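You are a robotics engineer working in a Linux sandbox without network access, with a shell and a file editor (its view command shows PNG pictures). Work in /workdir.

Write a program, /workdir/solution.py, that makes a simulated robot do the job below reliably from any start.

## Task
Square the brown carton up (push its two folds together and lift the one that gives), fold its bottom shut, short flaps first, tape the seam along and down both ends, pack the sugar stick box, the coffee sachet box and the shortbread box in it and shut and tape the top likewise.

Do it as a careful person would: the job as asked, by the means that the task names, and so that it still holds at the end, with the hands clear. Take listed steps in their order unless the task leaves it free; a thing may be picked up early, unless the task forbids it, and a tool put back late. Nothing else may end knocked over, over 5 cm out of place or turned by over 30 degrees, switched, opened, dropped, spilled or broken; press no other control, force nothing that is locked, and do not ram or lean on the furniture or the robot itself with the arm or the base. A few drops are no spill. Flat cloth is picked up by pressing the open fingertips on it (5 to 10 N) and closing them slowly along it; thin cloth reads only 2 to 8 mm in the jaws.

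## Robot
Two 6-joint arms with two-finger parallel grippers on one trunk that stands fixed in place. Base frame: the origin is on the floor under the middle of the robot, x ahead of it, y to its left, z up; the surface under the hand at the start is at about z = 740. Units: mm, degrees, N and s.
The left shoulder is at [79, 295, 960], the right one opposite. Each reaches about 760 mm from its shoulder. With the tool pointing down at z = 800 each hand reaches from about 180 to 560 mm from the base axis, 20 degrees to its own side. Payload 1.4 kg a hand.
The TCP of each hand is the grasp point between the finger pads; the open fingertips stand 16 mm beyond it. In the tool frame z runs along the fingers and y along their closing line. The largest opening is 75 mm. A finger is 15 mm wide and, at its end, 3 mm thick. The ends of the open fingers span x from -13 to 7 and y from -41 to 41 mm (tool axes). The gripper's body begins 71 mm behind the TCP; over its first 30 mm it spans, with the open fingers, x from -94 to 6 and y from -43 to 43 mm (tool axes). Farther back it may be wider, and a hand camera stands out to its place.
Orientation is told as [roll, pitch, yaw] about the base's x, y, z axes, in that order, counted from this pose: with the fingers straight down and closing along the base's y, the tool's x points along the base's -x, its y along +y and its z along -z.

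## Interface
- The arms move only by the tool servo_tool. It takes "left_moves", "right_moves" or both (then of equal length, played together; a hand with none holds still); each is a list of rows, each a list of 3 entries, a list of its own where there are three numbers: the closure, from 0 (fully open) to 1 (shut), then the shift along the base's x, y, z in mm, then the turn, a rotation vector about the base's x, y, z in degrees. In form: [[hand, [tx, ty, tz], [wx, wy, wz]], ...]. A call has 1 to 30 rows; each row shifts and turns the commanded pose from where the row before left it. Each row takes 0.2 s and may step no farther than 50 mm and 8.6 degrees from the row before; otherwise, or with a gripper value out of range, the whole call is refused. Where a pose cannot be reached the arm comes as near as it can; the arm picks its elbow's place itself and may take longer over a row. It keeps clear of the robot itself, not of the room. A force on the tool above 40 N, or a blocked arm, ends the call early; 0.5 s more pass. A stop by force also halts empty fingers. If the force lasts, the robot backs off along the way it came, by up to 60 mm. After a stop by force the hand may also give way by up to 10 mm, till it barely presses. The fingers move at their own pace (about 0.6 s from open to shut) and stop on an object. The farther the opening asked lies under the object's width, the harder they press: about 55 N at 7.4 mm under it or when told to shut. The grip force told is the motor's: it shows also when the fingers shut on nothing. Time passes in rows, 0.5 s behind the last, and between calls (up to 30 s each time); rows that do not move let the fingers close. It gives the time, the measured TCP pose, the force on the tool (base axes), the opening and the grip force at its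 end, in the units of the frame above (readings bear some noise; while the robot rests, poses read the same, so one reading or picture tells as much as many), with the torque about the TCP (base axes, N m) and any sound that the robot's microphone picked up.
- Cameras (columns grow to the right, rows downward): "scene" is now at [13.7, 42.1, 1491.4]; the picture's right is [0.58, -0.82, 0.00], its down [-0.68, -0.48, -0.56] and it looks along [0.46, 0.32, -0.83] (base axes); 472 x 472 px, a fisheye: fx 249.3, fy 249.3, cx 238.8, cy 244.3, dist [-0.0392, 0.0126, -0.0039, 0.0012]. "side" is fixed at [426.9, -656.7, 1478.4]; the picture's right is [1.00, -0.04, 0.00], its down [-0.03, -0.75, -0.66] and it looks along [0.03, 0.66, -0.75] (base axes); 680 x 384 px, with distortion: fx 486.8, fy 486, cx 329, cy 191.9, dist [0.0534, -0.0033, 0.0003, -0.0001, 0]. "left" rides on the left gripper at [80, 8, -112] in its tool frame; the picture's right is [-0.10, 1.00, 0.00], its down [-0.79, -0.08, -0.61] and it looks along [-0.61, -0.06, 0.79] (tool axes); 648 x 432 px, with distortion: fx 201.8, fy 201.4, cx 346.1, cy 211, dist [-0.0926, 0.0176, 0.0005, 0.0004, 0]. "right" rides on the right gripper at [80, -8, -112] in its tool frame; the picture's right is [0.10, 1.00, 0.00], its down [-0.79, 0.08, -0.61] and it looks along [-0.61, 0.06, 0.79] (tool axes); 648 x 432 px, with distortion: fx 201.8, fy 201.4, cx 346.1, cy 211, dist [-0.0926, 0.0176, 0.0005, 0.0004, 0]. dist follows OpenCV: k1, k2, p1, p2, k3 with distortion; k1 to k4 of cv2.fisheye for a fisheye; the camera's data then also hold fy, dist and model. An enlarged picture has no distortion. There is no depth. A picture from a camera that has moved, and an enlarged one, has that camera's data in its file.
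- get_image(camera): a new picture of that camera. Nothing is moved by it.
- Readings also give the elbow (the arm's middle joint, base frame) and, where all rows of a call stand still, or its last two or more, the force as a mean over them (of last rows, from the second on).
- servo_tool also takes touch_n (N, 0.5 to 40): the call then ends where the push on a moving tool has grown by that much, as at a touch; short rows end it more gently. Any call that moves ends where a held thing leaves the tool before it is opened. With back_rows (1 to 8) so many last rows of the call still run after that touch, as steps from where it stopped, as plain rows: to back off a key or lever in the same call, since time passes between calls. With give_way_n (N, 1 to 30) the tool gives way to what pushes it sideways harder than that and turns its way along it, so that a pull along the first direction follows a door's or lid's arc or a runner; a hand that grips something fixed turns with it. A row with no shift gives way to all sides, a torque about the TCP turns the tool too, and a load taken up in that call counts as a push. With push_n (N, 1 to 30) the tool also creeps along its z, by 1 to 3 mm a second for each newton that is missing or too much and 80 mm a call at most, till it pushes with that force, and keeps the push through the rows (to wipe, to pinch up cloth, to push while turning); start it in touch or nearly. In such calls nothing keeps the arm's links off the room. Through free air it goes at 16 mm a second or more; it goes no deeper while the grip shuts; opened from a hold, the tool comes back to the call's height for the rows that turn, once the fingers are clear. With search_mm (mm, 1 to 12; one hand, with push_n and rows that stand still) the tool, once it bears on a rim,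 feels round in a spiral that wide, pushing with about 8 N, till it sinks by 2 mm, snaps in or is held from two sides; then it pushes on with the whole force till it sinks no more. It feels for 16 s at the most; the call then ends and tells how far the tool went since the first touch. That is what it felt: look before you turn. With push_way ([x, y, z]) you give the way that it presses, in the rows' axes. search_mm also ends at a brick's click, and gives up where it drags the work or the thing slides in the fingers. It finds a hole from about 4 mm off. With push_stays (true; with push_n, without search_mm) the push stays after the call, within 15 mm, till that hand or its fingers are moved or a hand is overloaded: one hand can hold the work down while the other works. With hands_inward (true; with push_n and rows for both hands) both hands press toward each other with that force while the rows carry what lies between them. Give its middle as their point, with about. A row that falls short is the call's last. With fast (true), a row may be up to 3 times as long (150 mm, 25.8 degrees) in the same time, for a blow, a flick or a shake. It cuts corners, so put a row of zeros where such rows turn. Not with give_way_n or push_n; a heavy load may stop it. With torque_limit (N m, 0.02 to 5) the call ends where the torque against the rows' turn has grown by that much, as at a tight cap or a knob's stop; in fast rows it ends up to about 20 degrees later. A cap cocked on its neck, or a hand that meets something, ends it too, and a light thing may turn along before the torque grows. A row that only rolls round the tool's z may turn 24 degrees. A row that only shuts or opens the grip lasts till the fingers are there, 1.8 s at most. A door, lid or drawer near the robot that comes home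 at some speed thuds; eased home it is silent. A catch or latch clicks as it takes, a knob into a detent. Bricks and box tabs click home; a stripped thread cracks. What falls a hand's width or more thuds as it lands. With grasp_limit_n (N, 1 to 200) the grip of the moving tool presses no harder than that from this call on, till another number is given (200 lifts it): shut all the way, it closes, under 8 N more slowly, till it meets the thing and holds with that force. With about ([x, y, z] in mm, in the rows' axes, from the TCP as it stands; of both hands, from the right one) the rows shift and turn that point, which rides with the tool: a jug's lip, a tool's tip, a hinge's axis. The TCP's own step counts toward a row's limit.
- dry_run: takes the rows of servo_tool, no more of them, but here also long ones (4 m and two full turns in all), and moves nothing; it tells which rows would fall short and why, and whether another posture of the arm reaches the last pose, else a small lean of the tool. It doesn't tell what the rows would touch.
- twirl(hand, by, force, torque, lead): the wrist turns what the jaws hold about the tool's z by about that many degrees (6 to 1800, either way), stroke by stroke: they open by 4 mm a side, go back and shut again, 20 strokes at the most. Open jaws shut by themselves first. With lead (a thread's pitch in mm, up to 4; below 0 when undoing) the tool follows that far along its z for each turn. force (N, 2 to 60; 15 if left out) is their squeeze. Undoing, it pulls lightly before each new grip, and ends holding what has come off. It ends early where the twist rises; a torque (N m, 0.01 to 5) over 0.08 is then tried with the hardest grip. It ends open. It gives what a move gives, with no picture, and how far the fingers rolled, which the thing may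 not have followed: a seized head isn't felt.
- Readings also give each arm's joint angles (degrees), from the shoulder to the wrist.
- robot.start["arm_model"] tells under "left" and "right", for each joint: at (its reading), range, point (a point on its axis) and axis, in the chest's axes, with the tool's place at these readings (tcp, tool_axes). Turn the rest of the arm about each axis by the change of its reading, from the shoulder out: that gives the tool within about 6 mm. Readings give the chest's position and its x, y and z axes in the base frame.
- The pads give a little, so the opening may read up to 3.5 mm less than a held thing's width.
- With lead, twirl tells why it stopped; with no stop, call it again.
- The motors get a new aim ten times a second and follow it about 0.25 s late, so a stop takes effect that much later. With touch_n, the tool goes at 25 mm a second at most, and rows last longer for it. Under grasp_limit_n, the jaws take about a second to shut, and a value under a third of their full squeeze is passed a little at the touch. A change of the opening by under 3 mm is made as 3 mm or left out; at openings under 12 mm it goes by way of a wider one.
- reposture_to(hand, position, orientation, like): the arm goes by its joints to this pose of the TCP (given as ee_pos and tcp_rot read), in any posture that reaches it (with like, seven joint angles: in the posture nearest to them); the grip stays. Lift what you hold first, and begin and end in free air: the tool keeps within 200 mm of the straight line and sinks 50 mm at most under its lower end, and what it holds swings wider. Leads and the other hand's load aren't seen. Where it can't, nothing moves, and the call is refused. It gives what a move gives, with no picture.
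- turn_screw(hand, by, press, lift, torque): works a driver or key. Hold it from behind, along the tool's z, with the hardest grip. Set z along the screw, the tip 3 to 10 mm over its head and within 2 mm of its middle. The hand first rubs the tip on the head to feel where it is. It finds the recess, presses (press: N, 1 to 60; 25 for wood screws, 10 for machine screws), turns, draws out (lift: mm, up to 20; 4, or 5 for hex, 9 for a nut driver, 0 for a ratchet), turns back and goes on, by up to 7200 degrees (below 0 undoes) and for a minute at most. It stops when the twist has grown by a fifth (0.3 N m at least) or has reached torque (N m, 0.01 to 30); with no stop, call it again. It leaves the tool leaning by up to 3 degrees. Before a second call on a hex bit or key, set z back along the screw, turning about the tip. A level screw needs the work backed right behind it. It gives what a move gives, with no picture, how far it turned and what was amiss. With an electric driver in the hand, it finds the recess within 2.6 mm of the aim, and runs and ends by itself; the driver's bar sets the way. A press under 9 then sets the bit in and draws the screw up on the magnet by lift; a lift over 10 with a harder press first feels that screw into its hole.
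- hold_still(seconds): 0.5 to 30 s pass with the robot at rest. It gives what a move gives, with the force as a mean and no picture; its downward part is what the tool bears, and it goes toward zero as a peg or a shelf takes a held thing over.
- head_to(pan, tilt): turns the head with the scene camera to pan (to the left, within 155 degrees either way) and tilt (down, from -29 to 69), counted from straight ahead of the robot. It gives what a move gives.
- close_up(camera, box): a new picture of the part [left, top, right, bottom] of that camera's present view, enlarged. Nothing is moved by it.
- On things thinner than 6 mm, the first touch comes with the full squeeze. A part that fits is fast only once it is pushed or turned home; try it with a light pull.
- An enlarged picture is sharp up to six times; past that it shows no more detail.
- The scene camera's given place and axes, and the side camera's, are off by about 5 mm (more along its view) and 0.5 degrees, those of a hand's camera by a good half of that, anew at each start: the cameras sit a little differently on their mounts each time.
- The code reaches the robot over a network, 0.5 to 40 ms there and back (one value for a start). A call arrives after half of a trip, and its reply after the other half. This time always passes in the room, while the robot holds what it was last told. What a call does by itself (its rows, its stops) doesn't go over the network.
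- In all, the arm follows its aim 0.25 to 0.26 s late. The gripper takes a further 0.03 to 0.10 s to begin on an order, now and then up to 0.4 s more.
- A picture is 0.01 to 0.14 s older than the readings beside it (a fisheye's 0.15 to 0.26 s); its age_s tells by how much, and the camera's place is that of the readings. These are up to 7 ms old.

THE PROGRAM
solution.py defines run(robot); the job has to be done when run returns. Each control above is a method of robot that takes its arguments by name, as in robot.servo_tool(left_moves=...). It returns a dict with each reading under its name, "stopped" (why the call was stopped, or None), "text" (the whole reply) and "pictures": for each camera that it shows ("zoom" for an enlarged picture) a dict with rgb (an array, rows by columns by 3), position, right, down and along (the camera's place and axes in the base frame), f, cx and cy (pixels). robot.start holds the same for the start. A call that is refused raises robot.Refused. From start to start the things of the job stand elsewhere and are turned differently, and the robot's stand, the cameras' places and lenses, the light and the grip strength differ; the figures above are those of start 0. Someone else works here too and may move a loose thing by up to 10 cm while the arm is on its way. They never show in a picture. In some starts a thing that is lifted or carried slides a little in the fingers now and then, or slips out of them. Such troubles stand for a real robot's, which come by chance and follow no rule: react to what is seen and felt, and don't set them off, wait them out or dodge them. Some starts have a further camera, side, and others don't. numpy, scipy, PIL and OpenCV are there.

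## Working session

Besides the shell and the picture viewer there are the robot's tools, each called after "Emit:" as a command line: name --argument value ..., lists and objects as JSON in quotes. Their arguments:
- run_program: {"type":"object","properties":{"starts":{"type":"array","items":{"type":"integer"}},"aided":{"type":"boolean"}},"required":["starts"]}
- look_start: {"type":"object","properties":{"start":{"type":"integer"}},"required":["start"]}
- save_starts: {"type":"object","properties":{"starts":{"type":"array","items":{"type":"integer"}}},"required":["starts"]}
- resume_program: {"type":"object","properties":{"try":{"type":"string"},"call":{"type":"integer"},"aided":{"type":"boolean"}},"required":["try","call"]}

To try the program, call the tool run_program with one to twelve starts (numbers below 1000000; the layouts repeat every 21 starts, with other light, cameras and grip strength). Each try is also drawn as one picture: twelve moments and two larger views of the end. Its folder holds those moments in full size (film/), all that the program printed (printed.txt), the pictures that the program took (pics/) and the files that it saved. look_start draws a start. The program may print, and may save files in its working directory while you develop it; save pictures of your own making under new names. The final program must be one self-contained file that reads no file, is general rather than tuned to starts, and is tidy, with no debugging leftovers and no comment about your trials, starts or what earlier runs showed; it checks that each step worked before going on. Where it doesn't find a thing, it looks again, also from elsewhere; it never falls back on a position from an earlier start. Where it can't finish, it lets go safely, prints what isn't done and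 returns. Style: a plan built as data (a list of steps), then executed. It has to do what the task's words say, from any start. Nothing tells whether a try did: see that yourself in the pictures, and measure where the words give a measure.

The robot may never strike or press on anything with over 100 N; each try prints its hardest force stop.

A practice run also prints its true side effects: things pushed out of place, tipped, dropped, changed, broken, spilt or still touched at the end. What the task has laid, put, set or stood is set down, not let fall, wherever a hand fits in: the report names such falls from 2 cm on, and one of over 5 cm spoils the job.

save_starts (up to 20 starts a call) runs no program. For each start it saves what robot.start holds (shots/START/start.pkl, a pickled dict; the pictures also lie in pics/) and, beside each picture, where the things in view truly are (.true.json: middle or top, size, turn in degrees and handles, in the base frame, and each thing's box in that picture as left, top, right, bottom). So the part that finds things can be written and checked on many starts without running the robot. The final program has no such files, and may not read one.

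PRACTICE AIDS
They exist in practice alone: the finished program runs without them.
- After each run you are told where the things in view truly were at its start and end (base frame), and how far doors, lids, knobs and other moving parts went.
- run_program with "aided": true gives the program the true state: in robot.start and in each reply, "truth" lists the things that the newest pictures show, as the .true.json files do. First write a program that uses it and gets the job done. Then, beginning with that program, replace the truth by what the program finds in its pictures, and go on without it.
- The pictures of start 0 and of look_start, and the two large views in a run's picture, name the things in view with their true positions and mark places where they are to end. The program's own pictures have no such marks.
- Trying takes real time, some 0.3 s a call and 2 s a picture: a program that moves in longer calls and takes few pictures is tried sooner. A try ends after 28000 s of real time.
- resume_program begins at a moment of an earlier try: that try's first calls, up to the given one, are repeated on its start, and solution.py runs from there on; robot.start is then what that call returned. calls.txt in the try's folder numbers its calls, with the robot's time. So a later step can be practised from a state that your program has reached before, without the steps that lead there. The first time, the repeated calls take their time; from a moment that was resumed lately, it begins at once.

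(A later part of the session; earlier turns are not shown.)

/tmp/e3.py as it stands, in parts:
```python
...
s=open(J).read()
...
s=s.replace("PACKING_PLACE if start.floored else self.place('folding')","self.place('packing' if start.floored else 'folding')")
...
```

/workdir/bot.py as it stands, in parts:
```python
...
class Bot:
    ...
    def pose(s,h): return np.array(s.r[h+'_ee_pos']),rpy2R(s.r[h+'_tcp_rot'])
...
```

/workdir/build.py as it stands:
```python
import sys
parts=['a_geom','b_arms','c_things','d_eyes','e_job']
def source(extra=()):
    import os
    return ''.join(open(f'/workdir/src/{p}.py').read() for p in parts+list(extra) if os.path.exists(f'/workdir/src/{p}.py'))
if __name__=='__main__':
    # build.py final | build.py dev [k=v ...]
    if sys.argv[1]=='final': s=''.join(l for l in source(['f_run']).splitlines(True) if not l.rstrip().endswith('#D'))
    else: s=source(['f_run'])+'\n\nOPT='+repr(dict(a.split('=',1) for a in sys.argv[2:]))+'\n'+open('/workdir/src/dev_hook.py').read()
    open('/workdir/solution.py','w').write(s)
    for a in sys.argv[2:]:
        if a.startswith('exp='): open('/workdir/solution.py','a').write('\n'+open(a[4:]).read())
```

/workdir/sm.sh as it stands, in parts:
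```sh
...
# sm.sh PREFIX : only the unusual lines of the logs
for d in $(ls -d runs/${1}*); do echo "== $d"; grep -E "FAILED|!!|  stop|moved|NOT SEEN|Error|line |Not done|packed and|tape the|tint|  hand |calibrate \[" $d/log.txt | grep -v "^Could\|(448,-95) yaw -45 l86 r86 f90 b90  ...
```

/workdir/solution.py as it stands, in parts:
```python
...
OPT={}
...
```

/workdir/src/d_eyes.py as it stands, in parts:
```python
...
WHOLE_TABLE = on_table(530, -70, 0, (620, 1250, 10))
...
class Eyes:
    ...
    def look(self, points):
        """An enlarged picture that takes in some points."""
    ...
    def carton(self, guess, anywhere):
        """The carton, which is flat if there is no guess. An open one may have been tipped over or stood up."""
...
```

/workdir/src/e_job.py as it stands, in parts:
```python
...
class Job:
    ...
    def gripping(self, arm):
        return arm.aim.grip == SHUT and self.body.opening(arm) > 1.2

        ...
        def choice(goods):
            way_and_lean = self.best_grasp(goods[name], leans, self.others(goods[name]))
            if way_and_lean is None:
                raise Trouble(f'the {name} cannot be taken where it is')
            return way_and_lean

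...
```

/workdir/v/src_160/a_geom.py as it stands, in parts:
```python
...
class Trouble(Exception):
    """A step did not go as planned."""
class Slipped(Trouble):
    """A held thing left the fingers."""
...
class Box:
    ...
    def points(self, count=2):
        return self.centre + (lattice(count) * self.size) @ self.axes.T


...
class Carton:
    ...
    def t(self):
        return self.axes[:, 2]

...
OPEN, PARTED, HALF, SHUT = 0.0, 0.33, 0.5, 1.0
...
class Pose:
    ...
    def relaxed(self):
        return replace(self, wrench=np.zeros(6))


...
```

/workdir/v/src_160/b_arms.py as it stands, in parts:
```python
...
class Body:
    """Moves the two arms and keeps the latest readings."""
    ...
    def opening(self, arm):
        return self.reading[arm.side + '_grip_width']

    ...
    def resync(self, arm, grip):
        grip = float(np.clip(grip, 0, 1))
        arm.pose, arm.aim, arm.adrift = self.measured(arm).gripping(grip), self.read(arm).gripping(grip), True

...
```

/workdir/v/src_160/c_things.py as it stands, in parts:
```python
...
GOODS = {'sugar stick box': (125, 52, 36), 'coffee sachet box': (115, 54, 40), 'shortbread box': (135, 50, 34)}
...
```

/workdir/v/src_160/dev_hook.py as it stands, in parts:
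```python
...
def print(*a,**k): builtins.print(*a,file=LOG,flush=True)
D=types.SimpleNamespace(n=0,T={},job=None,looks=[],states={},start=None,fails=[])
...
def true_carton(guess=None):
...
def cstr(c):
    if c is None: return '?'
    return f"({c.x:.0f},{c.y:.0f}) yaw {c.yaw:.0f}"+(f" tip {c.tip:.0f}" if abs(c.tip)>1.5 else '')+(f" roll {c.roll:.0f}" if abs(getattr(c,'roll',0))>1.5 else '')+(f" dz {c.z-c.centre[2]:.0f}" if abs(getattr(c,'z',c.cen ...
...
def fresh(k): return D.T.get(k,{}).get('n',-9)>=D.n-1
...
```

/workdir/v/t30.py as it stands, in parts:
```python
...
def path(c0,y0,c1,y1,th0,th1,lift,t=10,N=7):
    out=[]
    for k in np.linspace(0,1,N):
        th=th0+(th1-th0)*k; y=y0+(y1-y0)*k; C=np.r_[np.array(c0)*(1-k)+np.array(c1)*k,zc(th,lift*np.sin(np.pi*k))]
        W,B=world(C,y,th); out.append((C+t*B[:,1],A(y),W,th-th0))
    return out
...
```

```bash
cd /workdir && cat > v/inject.py <<'E'
# dev only: open the jaws at a random moment of a carry
_mv=Body.move; D.dropped=set(); D.rng=None
def mv(s,paths,**k):
    f=sys._getframe(1); names=[]
    while f: names.append(f.f_code.co_name); f=f.f_back
    job=D.job
    if D.rng is None:
        D.rng=np.random.default_rng(int(abs(s.robot.start['left_ee_pos'][0])*10)+int(OPT.get('seed',0))); D.where={e:D.rng.choice(['lift_gun','rest_gun','rest_gun']) for e in (False,True)}; D.box=D.rng.choice(list(GOODS))
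    arm=list(paths)[0]; path=list(paths[arm]); key=None
    if 'travel' in names and len(arm.load) and 'let_go' not in names and len(path)>3:
        if arm is s.right and 'gun' in OPT['what'] and D.where[job.carton.floored] in names and len(path)>9:
            key=job.carton.floored; u=D.rng.uniform(.45,1); i=int((u if 'lift_gun' in names else 1-u)*(len(path)-1))
        if arm is s.left and 'box' in OPT['what'] and 'put_in' in names and job.box_in_hand[0]==D.box:
            key='box'; i=int(D.rng.uniform(.15,1)*(len(path)-1))
    if key is None or key in D.dropped: return _mv(s,paths,**k)
    D.dropped.add(key); g=.5 if arm is s.right else .1
    tail=(path[i+1:]+[path[-1]]*3)[:3]
    try: _mv(s,{arm:path[:i+1]+[p.gripping(g) for p in tail]},**k)
    except Slipped: pass
    for _ in range(2):
        try: _mv(s,{arm:[arm.pose.relaxed().gripping(SHUT)]})
        except Trouble: pass
    s.resync(arm,SHUT); job.eyes.look(WHOLE_TABLE.points()); t=D.T['red tape gun' if arm is s.right else D.box]
    print('DROP',D.n,[n for n in names if n in('lift_gun','rest_gun','put_in')],t['name'],'at',path[i].p.round(),'->',np.array(t['centre']).round(),t['yaw'],'tilt',t['tilt'],'fresh',fresh(t['name']),'jaws',s.opening(arm),'carton',cstr(true_carton(job.carton)))
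    if s.opening(arm)<12: raise Slipped('injected')
    raise Trouble('injected, still held')
Body.move=mv
E
python3 build.py dev exp=v/inject.py what=gun
```

```text
(no output)
```

Emit:
run_program --starts '[94,95,96,97,98,101]' --aided true

```text
start 94: the program ran to its end; ended at 1336 s after 677 calls; force stops 0; side effects: none; picture: runs/162_start94/film.png
truly, at the start (base frame, mm): brown carton middle [451.0, -59.0, 742.0], turned -104.0 degrees; sugar stick box middle [338.0, 261.0, 758.0], turned 109.0 degrees; brown carton inside top [408.0, -48.0, 828.0], turned -104.0 degrees; coffee sachet box middle [448.0, 210.0, 760.0], turned -69.0 degrees; shortbread box middle [539.0, 276.0, 757.0], turned -91.0 degrees; brown carton back bottom flap middle [319.0, -201.0, 752.0], turned to 0.0 degrees (shut 90.0, open 0.0); brown carton front bottom flap middle [360.0, -36.0, 742.0], turned to 0.0 degrees (shut 90.0, open 0.0); brown carton left bottom flap middle [372.0, -3.0, 749.0], turned to 0.0 degrees (shut 90.0, open 0.0); brown carton right bottom flap middle [314.0, -236.0, 745.0], turned to -0.0 degrees (shut 90.0, open 0.0); brown carton back wall middle [410.0, -224.0, 752.0], turned to 178.0 degrees (shut 90.0, open 0.0); brown carton left wall middle [460.0, -25.0, 749.0], turned to 2.0 degrees (shut 90.0, open 0.0); brown carton right wall middle [402.0, -258.0, 745.0], turned to 2.0 degrees (shut 90.0, open 0.0); brown carton back top flap middle [501.0, -246.0, 752.0], turned to 0.0 degrees (shut 90.0, open 0.0); brown carton front top flap middle [542.0, -81.0, 742.0], turned to 0.0 degrees (shut 90.0, open 0.0); brown carton left top flap middle [547.0, -46.0, 749.0], turned to 0.0 degrees (shut 90.0, open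 0.0); brown carton right top flap middle [489.0, -279.0, 745.0], turned to -0.0 degrees (shut 90.0, open 0.0)
truly, at the end (base frame, mm): brown carton middle [486.0, -16.0, 792.0], turned -36.0 degrees; sugar stick box middle [498.0, -87.0, 765.0], turned 144.0 degrees; brown carton inside top [434.0, -86.0, 748.0], turned -36.0 degrees; coffee sachet box middle [456.0, -149.0, 767.0], turned -36.0 degrees; shortbread box middle [454.0, -144.0, 804.0], turned -36.0 degrees; brown carton back wall middle [385.0, -157.0, 792.0], turned to 90.9 degrees (shut 90.0, open 0.0); brown carton back top flap middle [405.0, -129.0, 869.0], turned to 52.5 degrees (shut 90.0, open 0.0)
truly, parts that move: brown carton back bottom flap turns from 90 (shut) to 0 (open) degrees: 0 at the start, -3.1 to 90.3 on the way, 90 at the end; brown carton front bottom flap turns from 90 (shut) to 0 (open) degrees: 0 at the start, -0.5 to 90.3 on the way, 90 at the end; brown carton left bottom flap turns from 90 (shut) to 0 (open) degrees: 0 at the start, 0 to 141.6 on the way, 89.7 at the end; brown carton right bottom flap turns from 90 (shut) to 0 (open) degrees: -0 at the start, -0 to 97.8 on the way, 89.7 at the end; brown carton back wall turns from 90 (shut) to 0 (open) degrees: 178 at the start, 45 to 178 on the way, 90.9 at the end; brown carton left wall turns from 90 (shut) to 0 (open) degrees: 2 at the start, 2 to 135 on the way, 89.1 at the end; brown carton right wall turns from 90 (shut) to 0 (open) degrees: 2 at the start, 2 to 135 on the way, 89.1 at the end; brown carton back top flap turns from 90 (shut) to 0 (open) degrees: 0 at the start, -1.3 to 90.3 on the way, 52.5 at the end
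7 troubles | Not done: lay the tape gun ready, hold the top shu | stops 0

start 95: the program ran to its end; ended at 2343 s after 1146 calls; force stops 0; side effects: none; picture: runs/162_start95/film.png
truly, at the start (base frame, mm): brown carton middle [366.0, -137.0, 742.0], turned -88.0 degrees; sugar stick box middle [342.0, 131.0, 758.0], turned -89.0 degrees; brown carton inside top [321.0, -139.0, 828.0], turned -88.0 degrees; coffee sachet box middle [489.0, 90.0, 760.0], turned -80.0 degrees; shortbread box middle [533.0, 239.0, 757.0], turned -163.0 degrees; brown carton back wall middle [373.0, -306.0, 752.0], turned to 178.0 degrees (shut 90.0, open 0.0); brown carton back bottom flap middle [279.0, -310.0, 752.0], turned to 0.0 degrees (shut 90.0, open 0.0); brown carton front bottom flap middle [272.0, -141.0, 742.0], turned to 0.0 degrees (shut 90.0, open 0.0); brown carton left wall middle [364.0, -102.0, 749.0], turned to 2.0 degrees (shut 90.0, open 0.0); brown carton left bottom flap middle [274.0, -106.0, 749.0], turned to 0.0 degrees (shut 90.0, open 0.0); brown carton back top flap middle [467.0, -303.0, 752.0], turned to 0.0 degrees (shut 90.0, open 0.0); brown carton front top flap middle [459.0, -133.0, 742.0], turned to 0.0 degrees (shut 90.0, open 0.0); brown carton left top flap middle [454.0, -98.0, 749.0], turned to 0.0 degrees (shut 90.0, open 0.0); red tape gun middle [540.0, -490.0, 769.0], turned 9.0 degrees
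truly, at the end (base frame, mm): brown carton middle [448.0, 19.0, 792.0], turned -36.0 degrees; sugar stick box middle [465.0, -52.0, 765.0], turned -36.0 degrees; brown carton inside top [397.0, -51.0, 748.0], turned -36.0 degrees; coffee sachet box middle [416.0, -111.0, 767.0], turned -36.0 degrees; shortbread box middle [416.0, -107.0, 804.0], turned 144.0 degrees; red tape gun middle [535.0, -492.0, 769.0], turned 9.0 degrees
truly, parts that move: brown carton back wall turns from 90 (shut) to 0 (open) degrees: 178 at the start, 45 to 178 on the way, 91.9 at the end; brown carton back bottom flap turns from 90 (shut) to 0 (open) degrees: 0 at the start, -3.4 to 90.3 on the way, 90 at the end; brown carton front bottom flap turns from 90 (shut) to 0 (open) degrees: 0 at the start, 0 to 90.3 on the way, 90 at the end; brown carton left wall turns from 90 (shut) to 0 (open) degrees: 2 at the start, 2 to 135 on the way, 88.1 at the end; brown carton left bottom flap turns from 90 (shut) to 0 (open) degrees: 0 at the start, 0 to 147.1 on the way, 89.7 at the end; brown carton back top flap turns from 90 (shut) to 0 (open) degrees: 0 at the start, -0.7 to 90.3 on the way, 90.1 at the end; brown carton front top flap turns from 90 (shut) to 0 (open) degrees: 0 at the start, -2.8 to 90.3 on the way, 90.2 at the end; brown carton left top flap turns from 90 (shut) to 0 (open) degrees: 0 at the start, 0 to 142.9 on the way, 90 at the end
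7 troubles | The carton is packed and taped. | stops 19

start 96: the program ran to its end; ended at 1317 s after 669 calls; force stops 1, the hardest at 40 N; side effects: none; picture: runs/162_start96/film.png
truly, at the start (base frame, mm): brown carton middle [495.0, -15.0, 742.0], turned -90.0 degrees; sugar stick box middle [373.0, 221.0, 758.0], turned -7.0 degrees; brown carton inside top [450.0, -15.0, 828.0], turned -90.0 degrees; coffee sachet box middle [495.0, 245.0, 760.0], turned -90.0 degrees; shortbread box middle [629.0, 278.0, 757.0], turned 153.0 degrees; brown carton back bottom flap middle [401.0, -185.0, 752.0], turned to 0.0 degrees (shut 90.0, open 0.0); brown carton front bottom flap middle [401.0, -15.0, 742.0], turned to 0.0 degrees (shut 90.0, open 0.0); brown carton left bottom flap middle [405.0, 20.0, 749.0], turned to 0.0 degrees (shut 90.0, open 0.0); brown carton back wall middle [495.0, -185.0, 752.0], turned to 178.0 degrees (shut 90.0, open 0.0); brown carton left wall middle [495.0, 20.0, 749.0], turned to 2.0 degrees (shut 90.0, open 0.0); brown carton back top flap middle [589.0, -185.0, 752.0], turned to 0.0 degrees (shut 90.0, open 0.0); brown carton front top flap middle [589.0, -15.0, 742.0], turned to 0.0 degrees (shut 90.0, open 0.0); brown carton left top flap middle [585.0, 20.0, 749.0], turned to 0.0 degrees (shut 90.0, open 0.0)
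truly, at the end (base frame, mm): brown carton middle [487.0, -12.0, 792.0], turned -36.0 degrees; sugar stick box middle [501.0, -83.0, 765.0], turned -36.0 degrees; brown carton inside top [436.0, -83.0, 748.0], turned -36.0 degrees; coffee sachet box middle [459.0, -146.0, 767.0], turned -36.0 degrees; shortbread box middle [462.0, -141.0, 804.0], turned 145.0 degrees; red tape gun middle [555.0, -469.0, 769.0], turned 10.0 degrees; brown carton back wall middle [390.0, -156.0, 792.0], turned to 92.0 degrees (shut 90.0, open 0.0); brown carton back top flap middle [415.0, -121.0, 843.0], turned to 90.1 degrees (shut 90.0, open 0.0)
truly, parts that move: brown carton back bottom flap turns from 90 (shut) to 0 (open) degrees: 0 at the start, -2.7 to 90.3 on the way, 90 at the end; brown carton front bottom flap turns from 90 (shut) to 0 (open) degrees: 0 at the start, -0.7 to 90.3 on the way, 90 at the end; brown carton left bottom flap turns from 90 (shut) to 0 (open) degrees: 0 at the start, 0 to 145.5 on the way, 89.7 at the end; brown carton back wall turns from 90 (shut) to 0 (open) degrees: 178 at the start, 45 to 178 on the way, 92 at the end; brown carton left wall turns from 90 (shut) to 0 (open) degrees: 2 at the start, 2 to 135 on the way, 88 at the end; brown carton back top flap turns from 90 (shut) to 0 (open) degrees: 0 at the start, -1.4 to 90.3 on the way, 90.1 at the end; brown carton front top flap turns from 90 (shut) to 0 (open) degrees: 0 at the start, -2.8 to 90.3 on the way, 90.2 at the end; brown carton left top flap turns from 90 (shut) to 0 (open) degrees: 0 at the start, 0 to 146.6 on the way, 89.9 at the end
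2 troubles | The carton is packed and taped. | stops 1

start 97: the program ran to its end; ended at 1299 s after 646 calls; force stops 0; side effects: none; picture: runs/162_start97/film.png
truly, at the start (base frame, mm): brown carton middle [395.0, -65.0, 742.0], turned -90.0 degrees; sugar stick box middle [281.0, 173.0, 758.0], turned -131.0 degrees; brown carton inside top [350.0, -65.0, 828.0], turned -90.0 degrees; coffee sachet box middle [392.0, 293.0, 760.0], turned -173.0 degrees; shortbread box middle [590.0, 183.0, 757.0], turned -11.0 degrees; brown carton left bottom flap middle [305.0, -30.0, 749.0], turned to 0.0 degrees (shut 90.0, open 0.0); brown carton front bottom flap middle [301.0, -65.0, 742.0], turned to 0.0 degrees (shut 90.0, open 0.0); brown carton left wall middle [395.0, -30.0, 749.0], turned to 2.0 degrees (shut 90.0, open 0.0); brown carton back bottom flap middle [301.0, -235.0, 752.0], turned to 0.0 degrees (shut 90.0, open 0.0); brown carton back wall middle [395.0, -235.0, 752.0], turned to 178.0 degrees (shut 90.0, open 0.0); brown carton right bottom flap middle [305.0, -270.0, 745.0], turned to -0.0 degrees (shut 90.0, open 0.0); brown carton left top flap middle [485.0, -30.0, 749.0], turned to 0.0 degrees (shut 90.0, open 0.0); brown carton front top flap middle [489.0, -65.0, 742.0], turned to 0.0 degrees (shut 90.0, open 0.0); brown carton right wall middle [395.0, -270.0, 745.0], turned to 2.0 degrees (shut 90.0, open 0.0); brown carton back top flap middle [489.0, -235.0, 752.0], turned to 0.0 degrees (shut 90.0, open 0.0); brown carton right top flap middle [485.0, -270.0, 745.0], turned to -0.0 degrees (shut 90.0, open 0.0)
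truly, at the end (base frame, mm): brown carton middle [491.0, -10.0, 792.0], turned -35.0 degrees; sugar stick box middle [506.0, -81.0, 765.0], turned 144.0 degrees; brown carton inside top [441.0, -81.0, 748.0], turned -35.0 degrees; coffee sachet box middle [459.0, -141.0, 767.0], turned 144.0 degrees; shortbread box middle [463.0, -139.0, 804.0], turned -35.0 degrees; red tape gun middle [448.0, -510.0, 769.0], turned 10.0 degrees; brown carton back wall middle [396.0, -155.0, 792.0], turned to 92.2 degrees (shut 90.0, open 0.0); brown carton back top flap middle [421.0, -120.0, 843.0], turned to 90.1 degrees (shut 90.0, open 0.0)
truly, parts that move: brown carton left bottom flap turns from 90 (shut) to 0 (open) degrees: 0 at the start, 0 to 145.3 on the way, 89.7 at the end; brown carton front bottom flap turns from 90 (shut) to 0 (open) degrees: 0 at the start, -0.6 to 90.3 on the way, 90 at the end; brown carton left wall turns from 90 (shut) to 0 (open) degrees: 2 at the start, 2 to 135 on the way, 87.8 at the end; brown carton back bottom flap turns from 90 (shut) to 0 (open) degrees: 0 at the start, -2.8 to 90.3 on the way, 90 at the end; brown carton back wall turns from 90 (shut) to 0 (open) degrees: 178 at the start, 45 to 178 on the way, 92.2 at the end; brown carton right bottom flap turns from 90 (shut) to 0 (open) degrees: -0 at the start, -0 to 94.4 on the way, 89.7 at the end; brown carton left top flap turns from 90 (shut) to 0 (open) degrees: 0 at the start, 0 to 144.6 on the way, 90 at the end; brown carton front top flap turns from 90 (shut) to 0 (open) degrees: 0 at the start, -3.5 to 90.3 on the way, 90.3 at the end
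2 troubles | The carton is packed and taped. | stops 0

start 98: the program ran to its end; ended at 1475 s after 711 calls; force stops 0; side effects: none; picture: runs/162_start98/film.png
truly, at the start (base frame, mm): brown carton middle [502.0, -170.0, 742.0], turned -94.0 degrees; sugar stick box middle [718.0, -134.0, 758.0], turned -38.0 degrees; brown carton inside top [458.0, -166.0, 828.0], turned -94.0 degrees; coffee sachet box middle [550.0, 93.0, 760.0], turned -94.0 degrees; shortbread box middle [672.0, 132.0, 757.0], turned 129.0 degrees; brown carton back bottom flap middle [395.0, -332.0, 752.0], turned to 0.0 degrees (shut 90.0, open 0.0); brown carton front bottom flap middle [408.0, -162.0, 742.0], turned to 0.0 degrees (shut 90.0, open 0.0); brown carton left bottom flap middle [415.0, -128.0, 749.0], turned to 0.0 degrees (shut 90.0, open 0.0); brown carton back wall middle [489.0, -339.0, 752.0], turned to 178.0 degrees (shut 90.0, open 0.0); brown carton left wall middle [505.0, -135.0, 749.0], turned to 2.0 degrees (shut 90.0, open 0.0); brown carton back top flap middle [582.0, -346.0, 752.0], turned to 0.0 degrees (shut 90.0, open 0.0); brown carton front top flap middle [596.0, -177.0, 742.0], turned to 0.0 degrees (shut 90.0, open 0.0); brown carton left top flap middle [594.0, -142.0, 749.0], turned to 0.0 degrees (shut 90.0, open 0.0)
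truly, at the end (base frame, mm): brown carton middle [486.0, -11.0, 792.0], turned -34.0 degrees; sugar stick box middle [504.0, -86.0, 765.0], turned -35.0 degrees; brown carton inside top [437.0, -83.0, 748.0], turned -34.0 degrees; coffee sachet box middle [459.0, -144.0, 767.0], turned -34.0 degrees; shortbread box middle [462.0, -143.0, 804.0], turned 147.0 degrees; brown carton back wall middle [391.0, -157.0, 792.0], turned to 90.9 degrees (shut 90.0, open 0.0)
truly, parts that move: brown carton back bottom flap turns from 90 (shut) to 0 (open) degrees: 0 at the start, -2.3 to 90.3 on the way, 90 at the end; brown carton front bottom flap turns from 90 (shut) to 0 (open) degrees: 0 at the start, -1.2 to 90.3 on the way, 90 at the end; brown carton left bottom flap turns from 90 (shut) to 0 (open) degrees: 0 at the start, 0 to 141.5 on the way, 89.7 at the end; brown carton back wall turns from 90 (shut) to 0 (open) degrees: 178 at the start, 45 to 178 on the way, 90.9 at the end; brown carton left wall turns from 90 (shut) to 0 (open) degrees: 2 at the start, 2 to 135 on the way, 89.1 at the end; brown carton back top flap turns from 90 (shut) to 0 (open) degrees: 0 at the start, -1.8 to 90.3 on the way, 90.1 at the end; brown carton front top flap turns from 90 (shut) to 0 (open) degrees: 0 at the start, -2.4 to 90.3 on the way, 90.3 at the end; brown carton left top flap turns from 90 (shut) to 0 (open) degrees: 0 at the start, -4.4 to 145 on the way, 90 at the end
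2 troubles | The carton is packed and taped. | stops 0

start 101: the program ran to its end; ended at 1822 s after 930 calls; force stops 0; side effects: none; picture: runs/162_start101/film.png
truly, at the start (base frame, mm): brown carton middle [336.0, -73.0, 742.0], turned -89.0 degrees; sugar stick box middle [271.0, 160.0, 758.0], turned -99.0 degrees; brown carton inside top [291.0, -74.0, 828.0], turned -89.0 degrees; coffee sachet box middle [377.0, 213.0, 760.0], turned 115.0 degrees; shortbread box middle [530.0, 179.0, 757.0], turned -92.0 degrees; brown carton left wall middle [335.0, -38.0, 749.0], turned to 2.0 degrees (shut 90.0, open 0.0); brown carton left bottom flap middle [245.0, -40.0, 749.0], turned to 0.0 degrees (shut 90.0, open 0.0); brown carton front bottom flap middle [242.0, -75.0, 742.0], turned to 0.0 degrees (shut 90.0, open 0.0); brown carton left top flap middle [425.0, -37.0, 749.0], turned to 0.0 degrees (shut 90.0, open 0.0); brown carton front top flap middle [429.0, -72.0, 742.0], turned to 0.0 degrees (shut 90.0, open 0.0); brown carton back wall middle [338.0, -243.0, 752.0], turned to 178.0 degrees (shut 90.0, open 0.0); brown carton back bottom flap middle [245.0, -245.0, 752.0], turned to 0.0 degrees (shut 90.0, open 0.0); brown carton back top flap middle [432.0, -242.0, 752.0], turned to 0.0 degrees (shut 90.0, open 0.0); brown carton right wall middle [339.0, -279.0, 745.0], turned to 2.0 degrees (shut 90.0, open 0.0); brown carton right bottom flap middle [249.0, -280.0, 745.0], turned to -0.0 degrees (shut 90.0, open 0.0); brown carton right top flap middle [429.0, -277.0, 745.0], turned to -0.0 degrees (shut 90.0, open 0.0)
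truly, at the end (base frame, mm): brown carton middle [442.0, -110.0, 792.0], turned -52.0 degrees; brown carton inside top [374.0, -164.0, 748.0], turned -52.0 degrees; coffee sachet box middle [379.0, -233.0, 767.0], turned 129.0 degrees; shortbread box middle [382.0, -229.0, 804.0], turned -50.0 degrees; red tape gun middle [524.0, -546.0, 769.0], turned 2.0 degrees; brown carton back wall middle [309.0, -222.0, 792.0], turned to 92.1 degrees (shut 90.0, open 0.0); brown carton back top flap middle [343.0, -195.0, 843.0], turned to 90.1 degrees (shut 90.0, open 0.0); brown carton right top flap middle [423.0, -229.0, 839.0], turned to 90.0 degrees (shut 90.0, open 0.0); brown carton right wall middle [451.0, -262.0, 792.0], turned to 87.9 degrees (shut 90.0, open 0.0); brown carton back bottom flap middle [343.0, -195.0, 742.0], turned to 90.0 degrees (shut 90.0, open 0.0); brown carton front top flap middle [408.0, -137.0, 843.0], turned to 90.3 degrees (shut 90.0, open 0.0)
truly, parts that move: brown carton left wall turns from 90 (shut) to 0 (open) degrees: 2 at the start, 2 to 135 on the way, 87.9 at the end; brown carton left bottom flap turns from 90 (shut) to 0 (open) degrees: 0 at the start, 0 to 146.8 on the way, 89.7 at the end; brown carton front bottom flap turns from 90 (shut) to 0 (open) degrees: 0 at the start, -0.7 to 90.3 on the way, 90 at the end; brown carton left top flap turns from 90 (shut) to 0 (open) degrees: 0 at the start, 0 to 149.4 on the way, 90.8 at the end; brown carton front top flap turns from 90 (shut) to 0 (open) degrees: 0 at the start, -5.2 to 90.3 on the way, 90.3 at the end; brown carton back wall turns from 90 (shut) to 0 (open) degrees: 178 at the start, 45 to 178 on the way, 92.1 at the end; brown carton back bottom flap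 turns from 90 (shut) to 0 (open) degrees: 0 at the start, -3.1 to 90.3 on the way, 90 at the end; brown carton back top flap turns from 90 (shut) to 0 (open) degrees: 0 at the start, -1 to 90.3 on the way, 90.1 at the end
5 troubles | The carton is packed and taped. | stops 1
```

```bash
cd /workdir && for d in runs/162*; do echo == $d; grep -E "DROP|FAILED|  stop|Error|line |Not done|packed and|NOT SEEN| err " $d/log.txt | grep -v "left the tool\|injected\|roller" | sed 's/  */ /g;s/\. / /g;s/l90 r90 f90 b90/shut/g' | cut -c1-170; done
```

```text
== runs/162_start101
DROP 264 ['lift_gun'] red tape gun at [ 383 -512 887.] -> [ 389 -486 769.] 126.0 tilt 0 fresh True jaws 0.0 carton (366,-170) yaw -54 shut
FAILED see that the bottom is taped: 40 mm of the seam are bare | 372 (366,-176) yaw -54 shut
FAILED see that the bottom is taped: 40 mm of the seam are bare | 465 (370,-176) yaw -54 shut
FAILED see that the bottom is taped: 40 mm of the seam are bare | 558 (370,-177) yaw -54 shut
 stop 669 a pose was out of reach
DROP 889 ['rest_gun'] red tape gun at [ 405 -484 919.] -> [ 424 -473 769.] 154.0 tilt 0 fresh True jaws 0.0 carton (376,-166) yaw -52 l91 r90 f90 b90
The carton is packed and taped.
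== runs/162_start94
DROP 267 ['lift_gun'] red tape gun at [ 610 -219 975.] -> [ 504 -374 902.] -171.0 tilt 57 fresh False jaws 0.0 carton (431,-90) yaw -36 shut
DROP 585 ['lift_gun'] red tape gun at [ 582 -277 968.] -> [ 483 -394 896.] 180.0 tilt 50 fresh False jaws 0.0 carton (436,-86) yaw -36 shut
 see 608 gun err [ 28 -30.8 -74.1] moved [ 28.1 -30.9]
 see 612 gun err [-35.9 -7.8 50 ] moved [-35.2 -7.3]
FAILED lay the tape gun ready: the tape gun cannot be taken where it is | 612 (436,-86) yaw -36 l88 r88 f52 b53
 see 626 gun err [-34.3 -8 48.5] moved [-34.5 -8.2]
FAILED lay the tape gun ready: the tape gun cannot be taken where it is | 626 (436,-86) yaw -36 l88 r88 f52 b53
 see 640 gun err [-36.4 -8.5 51.2] moved [-36.4 -9.7]
FAILED lay the tape gun ready: the tape gun cannot be taken where it is | 640 (436,-86) yaw -36 l88 r88 f52 b53
 see 654 gun err [-36.3 -9.2 52.2] moved [-36.4 -10.4]
FAILED lay the tape gun ready: the tape gun cannot be taken where it is | 654 (436,-86) yaw -36 l88 r88 f52 b53
 see 668 gun err [-36.4 -9.1 51.1] moved [-36.4 -9.2]
FAILED lay the tape gun ready: the tape gun cannot be taken where it is | 668 (436,-86) yaw -36 l88 r88 f52 b53
Not done: lay the tape gun ready, hold the top shut, take the tape gun to the top, tape the top, lay the tape gun beside the top, see that the top is taped, put the tape 
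== runs/162_start95
DROP 350 ['rest_gun'] red tape gun at [ 637 -212 1050.] -> [ 680 -216 821.] -178.0 tilt 90 fresh True jaws 0.0 carton (429,-82) yaw -36 shut
FAILED lay the tape gun beside the bottom: the tape gun does not come to its place | 432 (410,-72) yaw -33 shut
DROP 666 ['lift_gun'] red tape gun at [ 586 -275 967.] -> [ 640 -170 789.] -129.0 tilt 90 fresh True jaws 0.0 carton (446,-80) yaw -34 shut
 stop 765 a pose was out of reach
 stop 767 a pose was out of reach
FAILED tape the top: a pose was out of reach | 768 (396,-51) yaw -36 shut
 stop 773 a pose was out of reach
 stop 775 a pose was out of reach
 stop 777 a pose was out of reach
 stop 851 a pose was out of reach
 stop 853 a pose was out of reach
FAILED tape the top: a pose was out of reach | 854 (396,-51) yaw -36 shut
 stop 859 a pose was out of reach
 stop 862 a pose was out of reach
 stop 937 a pose was out of reach
 stop 939 a pose was out of reach
FAILED tape the top: a pose was out of reach | 940 (397,-52) yaw -36 shut
 stop 945 a pose was out of reach
 stop 947 a pose was out of reach
 stop 949 a pose was out of reach
 stop 1028 a pose was out of reach
 stop 1030 a pose was out of reach
FAILED tape the top: a pose was out of reach | 1031 (398,-52) yaw -36 shut
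 stop 1036 a pose was out of reach
 stop 1038 a pose was out of reach
 stop 1040 a pose was out of reach
The carton is packed and taped.
== runs/162_start96
 stop 265 stopped in row 4 (right hand): the force on the tool passed its limit at 40 N (the readings are from after the
DROP 341 ['rest_gun'] red tape gun at [ 624 -213 1153.] -> [ 792 -266 769.] 104.0 tilt 0 fresh True jaws 0.0 carton (378,-49) yaw -31 shut
DROP 627 ['rest_gun'] red tape gun at [ 511 -373 934.] -> [ 517 -306 769.] -162.0 tilt 0 fresh True jaws 0.0 carton (438,-84) yaw -36 shut
The carton is packed and taped.
== runs/162_start97
DROP 307 ['rest_gun'] red tape gun at [ 520 -359 941.] -> [ 576 -429 767.] 173.0 tilt 176 fresh True jaws 0.0 carton (440,-92) yaw -35 shut
DROP 605 ['rest_gun'] red tape gun at [ 482 -414 906.] -> [ 508 -406 769.] 170.0 tilt 0 fresh True jaws 0.0 carton (444,-82) yaw -35 shut
The carton is packed and taped.
== runs/162_start98
 see 13 gun err [-0.3 6 0 ]
DROP 354 ['rest_gun'] red tape gun at [ 630 -216 1158.] -> [ 636 -230 1105.] -160.0 tilt 89 fresh False jaws 0.0 carton (402,-66) yaw -34 shut
DROP 669 ['rest_gun'] red tape gun at [ 531 -373 934.] -> [ 523 -296 769.] -129.0 tilt 0 fresh True jaws 0.0 carton (440,-88) yaw -34 shut
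The carton is packed and taped.
```

```bash
cd /workdir && grep -E "tint|tape the bottom|roller|room" runs/162_start101/log.txt | sed 's/  */ /g;s/\. / /g' | cut -c1-190 | head -24; ls runs/162_start101/pics | awk -F_ '$1>=366 && $1<=373 || $1>=645 && $1<=652' | grep png | tr '\n' ' '; awk '$1>=262 && $1<=267' runs/162_start96/track.txt | sed 's/sug.*| l/| l/' | cut -c1-170; cat v/sh.py
```

```text
 see 10 room 196.0 550.0 [(array([ 711.5, -218.5]), np.int64(420))]
 see 323 roller seen-read [-5.7 -4.3 -1.2] turn [0.4 1.5 1.2] err [-0.7 0.6 0.8]
14 #357 t=683 tape the bottom: (366,-176) yaw -54 l90 r90 f90 b90 rrrrrrrrrrrrrrr snap
 tint [19 19 19 19 19 19 19 19 19 19 19 19 19 19 19 18 18 19 19 19 19 19 20 18 6 0 0 0.]
 tint [14 15 16 18.]
 see 416 roller seen-read [-5.9 7.8 1.1] turn [ 3.5 0.7 -2.9] err [0.3 9.5 0.6]
14 #450 t=860 tape the bottom: (370,-176) yaw -54 l90 r90 f90 b90 rrrrrrrrrrrrrrr snap
 tint [19 19 19 19 19 19 19 19 20 19 19 19 19 19 19 18 18 19 19 19 19 19 20 14 1 0 -0 -0.]
 tint [15 15 16 17.]
 see 509 roller seen-read [-3.6 12 -0.3] turn [ 5.3 0 -0.8] err [1.4 7.2 0.4]
14 #543 t=1039 tape the bottom: (370,-177) yaw -54 l90 r90 f90 b90 rrrr snaprrrrr snap
 tint [19 19 19 19 19 19 19 19 19 19 19 19 19 19 19 19 18 19 19 19 19 19 19 17 3 -0 -0 -0.]
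 tint [15 14 16 17.]
 see 602 roller seen-read [-3.4 -1.6 -5.2] turn [0.7 1.2 1.6] err [0.2 0.5 0.9]
14 #635 t=1221 tape the bottom: (373,-178) yaw -54 l90 r90 f90 b90 rrrrrrrrrrrrrrrr snap
 tint [19 20 19 19 19 19 19 19 19 19 19 19 19 19 19 19 18 19 19 19 19 19 20 17 14 14 14 13.]
 tint [14 16 16 18.]
 see 853 roller seen-read [-4.9 0.2 2.5] turn [-0.1 1.2 1.2] err [0.7 0.2 1.1]
 tint [20 19 19 20 19 19 19 19 19 19 19 19 19 19 19 19 19 19 19 19 19 19 20 14 13 13 13 12.]
 tint [17 16 15 13.]
366_zoom.png 646_zoom.png 262 servo mv<push_flap<press_front_flap | (444,-78) yaw -34 l89 r84 f42 | red[461,-438,769]55? | l[405,49,991]3 r[466,-155,986]0
263 servo mv<push_flap<press_front_flap | (444,-78) yaw -34 l89 r84 f46 | red[461,-438,769]55? | l[404,48,991]3 r[467,-153,983]0
264 servo mv<push_flap<press_front_flap | (444,-80) yaw -34 l89 r85 f50 | red[461,-438,769]55? | l[403,47,991]3 r[468,-152,979]0
265 servo mv<push_flap<press_front_flap | (440,-82) yaw -35 l90 r89 f82 | red[461,-438,769]55? | l[403,47,991]3 r[472,-145,953]0
266 servo mv<push_flap<press_front_flap | (436,-88) yaw -35 l90 r90 f90 | red[461,-438,769]55? | l[399,41,991]3 r[467,-150,940]0
267 servo mv<push_flap<press_front_flap | (436,-88) yaw -35 l90 r90 f90 | red[461,-438,769]55? | l[402,45,991]3 r[467,-152,939]0
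"""sh.py RUN [scale] [cols] [names...]: contact sheet of a run's pictures"""
import sys,glob,cv2,numpy as np
run=sys.argv[1]; H=int(sys.argv[2]); cols=int(sys.argv[3]); fs=sorted(glob.glob(f'/workdir/runs/{run}/pics/*.png'))
sel=[f for n in sys.argv[4:] for f in fs if n in f.split('/')[-1]]
ims=[]
for f in sel:
    im=cv2.imread(f); im=cv2.resize(im,(int(im.shape[1]*H/im.shape[0]),H),interpolation=cv2.INTER_CUBIC); cv2.putText(im,f.split('/')[-1][:-4],(3,14),0,.5,(0,255,255),1); ims.append(im)
rows=[np.hstack(ims[i:i+cols]) for i in range(0,len(ims),cols)]; W=max(r.shape[1] for r in rows)
cv2.imwrite('/workdir/v/a.png',np.vstack([np.pad(r,((0,0),(0,W-r.shape[1]),(0,0))) for r in rows]))
```

```bash
cd /workdir && for r in "162_start101 345 357" "162_start101 438 450" "162_start101 623 635"; do set -- $r; echo == $r; awk -v a=$2 -v b=$3 '$1>=a && $1<=b' runs/$1/track.txt | sed 's/sug.*| l/| l/; s/servo mv<//; s/l90 r90 f90 b90//' | cut -c1-150; done; grep -H -E "tape the (top|bottom):|bare" runs/1[3-5]*start{17,38,59,80}/log.txt runs/143_start59/printed.txt 2>/dev/null | cut -c1-150
```

```text
== 162_start101 345 357
345 draw<tape_seam | (366,-176) yaw -54  | red[259,-36,1073]-55 | l[401,-96,941]0 r[242,4,1092]22 heard: rip, rip, rip, rip
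346 draw<tape_seam | (366,-176) yaw -54  | red[243,-15,1067]-54 | l[401,-96,941]0 r[226,24,1089]22
347 draw<bring_roller | (366,-176) yaw -54  | red[220,1,1075]-54 | l[401,-96,941]0 r[202,42,1093]22
348 draw<bring_roller | (366,-176) yaw -54  | red[218,6,1068]-54 | l[401,-96,941]0 r[200,47,1085]22
349 draw<bring_roller | (366,-176) yaw -54  | red[217,8,1065]-54 | l[401,-96,941]0 r[199,49,1082]22
350 draw<bring_roller | (366,-176) yaw -54  | red[213,12,1032]-53 | l[401,-96,941]0 r[194,54,1048]22
351 draw<bring_roller | (366,-176) yaw -54  | red[215,6,1026]-53 | l[401,-96,941]0 r[195,52,1046]22
352 draw<tape_seam | (366,-176) yaw -54  | red[220,-5,1027]-54 | l[401,-96,941]0 r[202,40,1047]22
353 draw<tape_seam | (366,-176) yaw -54  | red[222,-6,1009]-53 | l[401,-96,941]0 r[204,39,1030]22
354 draw<tape_seam | (366,-176) yaw -54  | red[222,-7,988]-53 | l[401,-96,941]0 r[204,39,1009]22
355 tape_seam | (366,-176) yaw -54  | red[253,-32,1012]-52 | l[401,-96,941]0 r[238,5,1046]22 heard: snap
356 draw<tape_seam | (366,-176) yaw -54  | red[237,-13,1005]-53 | l[401,-96,941]0 r[221,26,1040]22
357 tape_seam | (366,-176) yaw -54  | red[509,-361,1086]-146 | l[423,-11,977]0 r[503,-345,1140]22
== 162_start101 438 450
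438 draw<tape_seam | (370,-176) yaw -54  | red[335,-119,1086]-60 | l[405,-93,941]0 r[320,-85,1112]22 heard: rip, rip, rip, rip
439 draw<tape_seam | (370,-176) yaw -54  | red[326,-107,1084]-60 | l[405,-93,941]0 r[311,-72,1110]22
440 draw<tape_seam | (370,-176) yaw -54  | red[268,-35,1073]-58 | l[405,-94,941]0 r[252,3,1091]22 heard: rip, rip, rip
441 draw<tape_seam | (369,-176) yaw -54  | red[247,-4,1054]-57 | l[405,-94,941]0 r[231,32,1076]22 heard: rip
442 draw<bring_roller | (369,-176) yaw -54  | red[234,3,1057]-56 | l[405,-94,941]0 r[216,42,1074]22
443 draw<bring_roller | (369,-176) yaw -54  | red[226,10,1054]-56 | l[405,-94,941]0 r[209,48,1072]22
444 draw<bring_roller | (369,-176) yaw -54  | red[223,12,1021]-56 | l[405,-94,941]0 r[205,51,1037]22
445 draw<tape_seam | (369,-176) yaw -54  | red[229,0,1018]-57 | l[405,-94,941]0 r[214,39,1033]22
446 draw<tape_seam | (369,-176) yaw -54  | red[234,-2,999]-56 | l[405,-94,940]0 r[219,36,1016]22
447 draw<tape_seam | (369,-176) yaw -54  | red[234,-3,979]-56 | l[405,-94,940]0 r[218,36,996]22
448 tape_seam | (370,-176) yaw -54  | red[261,-27,1007]-54 | l[405,-94,940]0 r[248,4,1037]22
449 draw<tape_seam | (369,-176) yaw -54  | red[246,-14,997]-58 | l[405,-94,941]0 r[233,19,1025]22
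450 tape_seam | (370,-176) yaw -54  | red[522,-362,1079]-161 | l[428,-9,975]0 r[515,-348,1126]22 heard: snap
== 162_start101 623 635
623 draw<tape_seam | (373,-177) yaw -54  | red[321,-113,1084]-57 | l[408,-95,941]0 r[304,-75,1115]22
624 draw<tape_seam | (373,-177) yaw -54  | red[268,-39,1073]-54 | l[408,-95,941]0 r[249,4,1096]22 heard: rip, rip, rip
625 draw<tape_seam | (373,-177) yaw -54  | red[248,-14,1065]-53 | l[408,-95,941]0 r[228,27,1089]22 heard: rip
626 draw<bring_roller | (373,-177) yaw -54  | red[227,-2,1072]-53 | l[408,-95,941]0 r[206,41,1092]22
627 draw<bring_roller | (373,-177) yaw -54  | red[223,3,1065]-53 | l[408,-95,941]0 r[203,47,1085]22
628 draw<bring_roller | (373,-177) yaw -54  | red[221,6,1064]-53 | l[408,-95,941]0 r[201,49,1084]22
629 draw<bring_roller | (373,-177) yaw -54  | red[221,7,1030]-53 | l[408,-95,941]0 r[199,52,1049]22
630 draw<tape_seam | (373,-177) yaw -54  | red[225,-6,1027]-54 | l[408,-95,941]0 r[207,38,1046]22
631 draw<tape_seam | (373,-177) yaw -54  | red[231,-8,1009]-53 | l[408,-95,941]0 r[212,36,1029]22 heard: rip
632 draw<tape_seam | (373,-177) yaw -54  | red[231,-9,988]-53 | l[408,-95,941]0 r[211,35,1008]22
633 tape_seam | (373,-177) yaw -54  | red[259,-36,1015]-51 | l[408,-95,941]0 r[244,-1,1049]22 heard: snap
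634 draw<tape_seam | (373,-178) yaw -54  | red[244,-20,1006]-54 | l[408,-95,941]0 r[227,18,1040]22
635 tape_seam | (373,-178) yaw -54  | red[520,-365,1086]-179 | l[429,-8,978]0 r[513,-349,1145]22
runs/130_start17/log.txt:FAILED tape the bottom: the tape does not take | 323 (449,-90) yaw -39 l90 r90 f90 b90
runs/130_start17/log.txt:Could not tape the bottom: the tape does not take.
runs/130_start17/log.txt:13 #409 t=811 tape the bottom: (458,-94) yaw -36 l90 r90 f90 b90  rrrrrrrrrrrrrrr
runs/130_start17/log.txt:FAILED see that the bottom is taped: 20 mm of the seam are bare | 416 (458,-94) yaw -36 l90 r90 f90 b90
runs/130_start17/log.txt:Could not see that the bottom is taped: 20 mm of the seam are bare.
runs/130_start17/log.txt:13 #497 t=980 tape the bottom: (460,-94) yaw -36 l90 r90 f90 b90  rrrrrrrrrrrrrrrrr snap
runs/130_start17/log.txt:FAILED see that the bottom is taped: 20 mm of the seam are bare | 504 (460,-94) yaw -36 l90 r90 f90 b90
runs/130_start17/log.txt:Could not see that the bottom is taped: 20 mm of the seam are bare.
runs/130_start17/log.txt:13 #586 t=1148 tape the bottom: (460,-94) yaw -36 l90 r90 f90 b90  rrrrrrrrrrr snaprr snap
runs/130_start17/log.txt:FAILED see that the bottom is taped: 10 mm of the seam are bare | 593 (460,-94) yaw -36 l90 r90 f90 b90
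runs/130_start17/log.txt:Could not see that the bottom is taped: 10 mm of the seam are bare.
runs/130_start17/log.txt:13 #674 t=1318 tape the bottom: (460,-94) yaw -36 l90 r90 f90 b90  rrrrrrrrrrrr snapr
runs/130_start17/log.txt:FAILED see that the bottom is taped: 10 mm of the seam are bare | 688 (460,-94) yaw -36 l90 r90 f90 b90
runs/130_start17/log.txt:Could not see that the bottom is taped: 10 mm of the seam are bare.
runs/133_start17/log.txt:13 #283 t=594 tape the bottom: (442,-92) yaw -35 l90 r90 f90 b90  rrrrrrrrrrrrrrrrrr snap
runs/133_start17/log.txt:27 #553 t=1153 tape the top: (440,-86) yaw -36 l90 r90 f90 b90  rr snapr snaprrrrrrrrrrrrrrrrr snapr snap
runs/138_start38/log.txt:14 #295 t=592 tape the bottom: (374,-164) yaw -52 l90 r90 f90 b90  rrrrrrrrrrrrrrrrrrr snap
runs/140_start38/log.txt:28 #544 t=1121 tape the top: (380,-166) yaw -51 l90 r90 f90 b90  rr snapr snaprrrrrrrrrrrrrrrrr snapr snap
runs/153_start80/log.txt:14 #292 t=586 tape the bottom: (373,-170) yaw -52 l90 r90 f90 b90  rrrrrrrrrrrrrrrrrrr snap
runs/153_start80/log.txt:28 #539 t=1116 tape the top: (378,-166) yaw -52 l90 r90 f90 b90  r snapr snaprrrrrrrrrrrrrrrrr snapr snap
```

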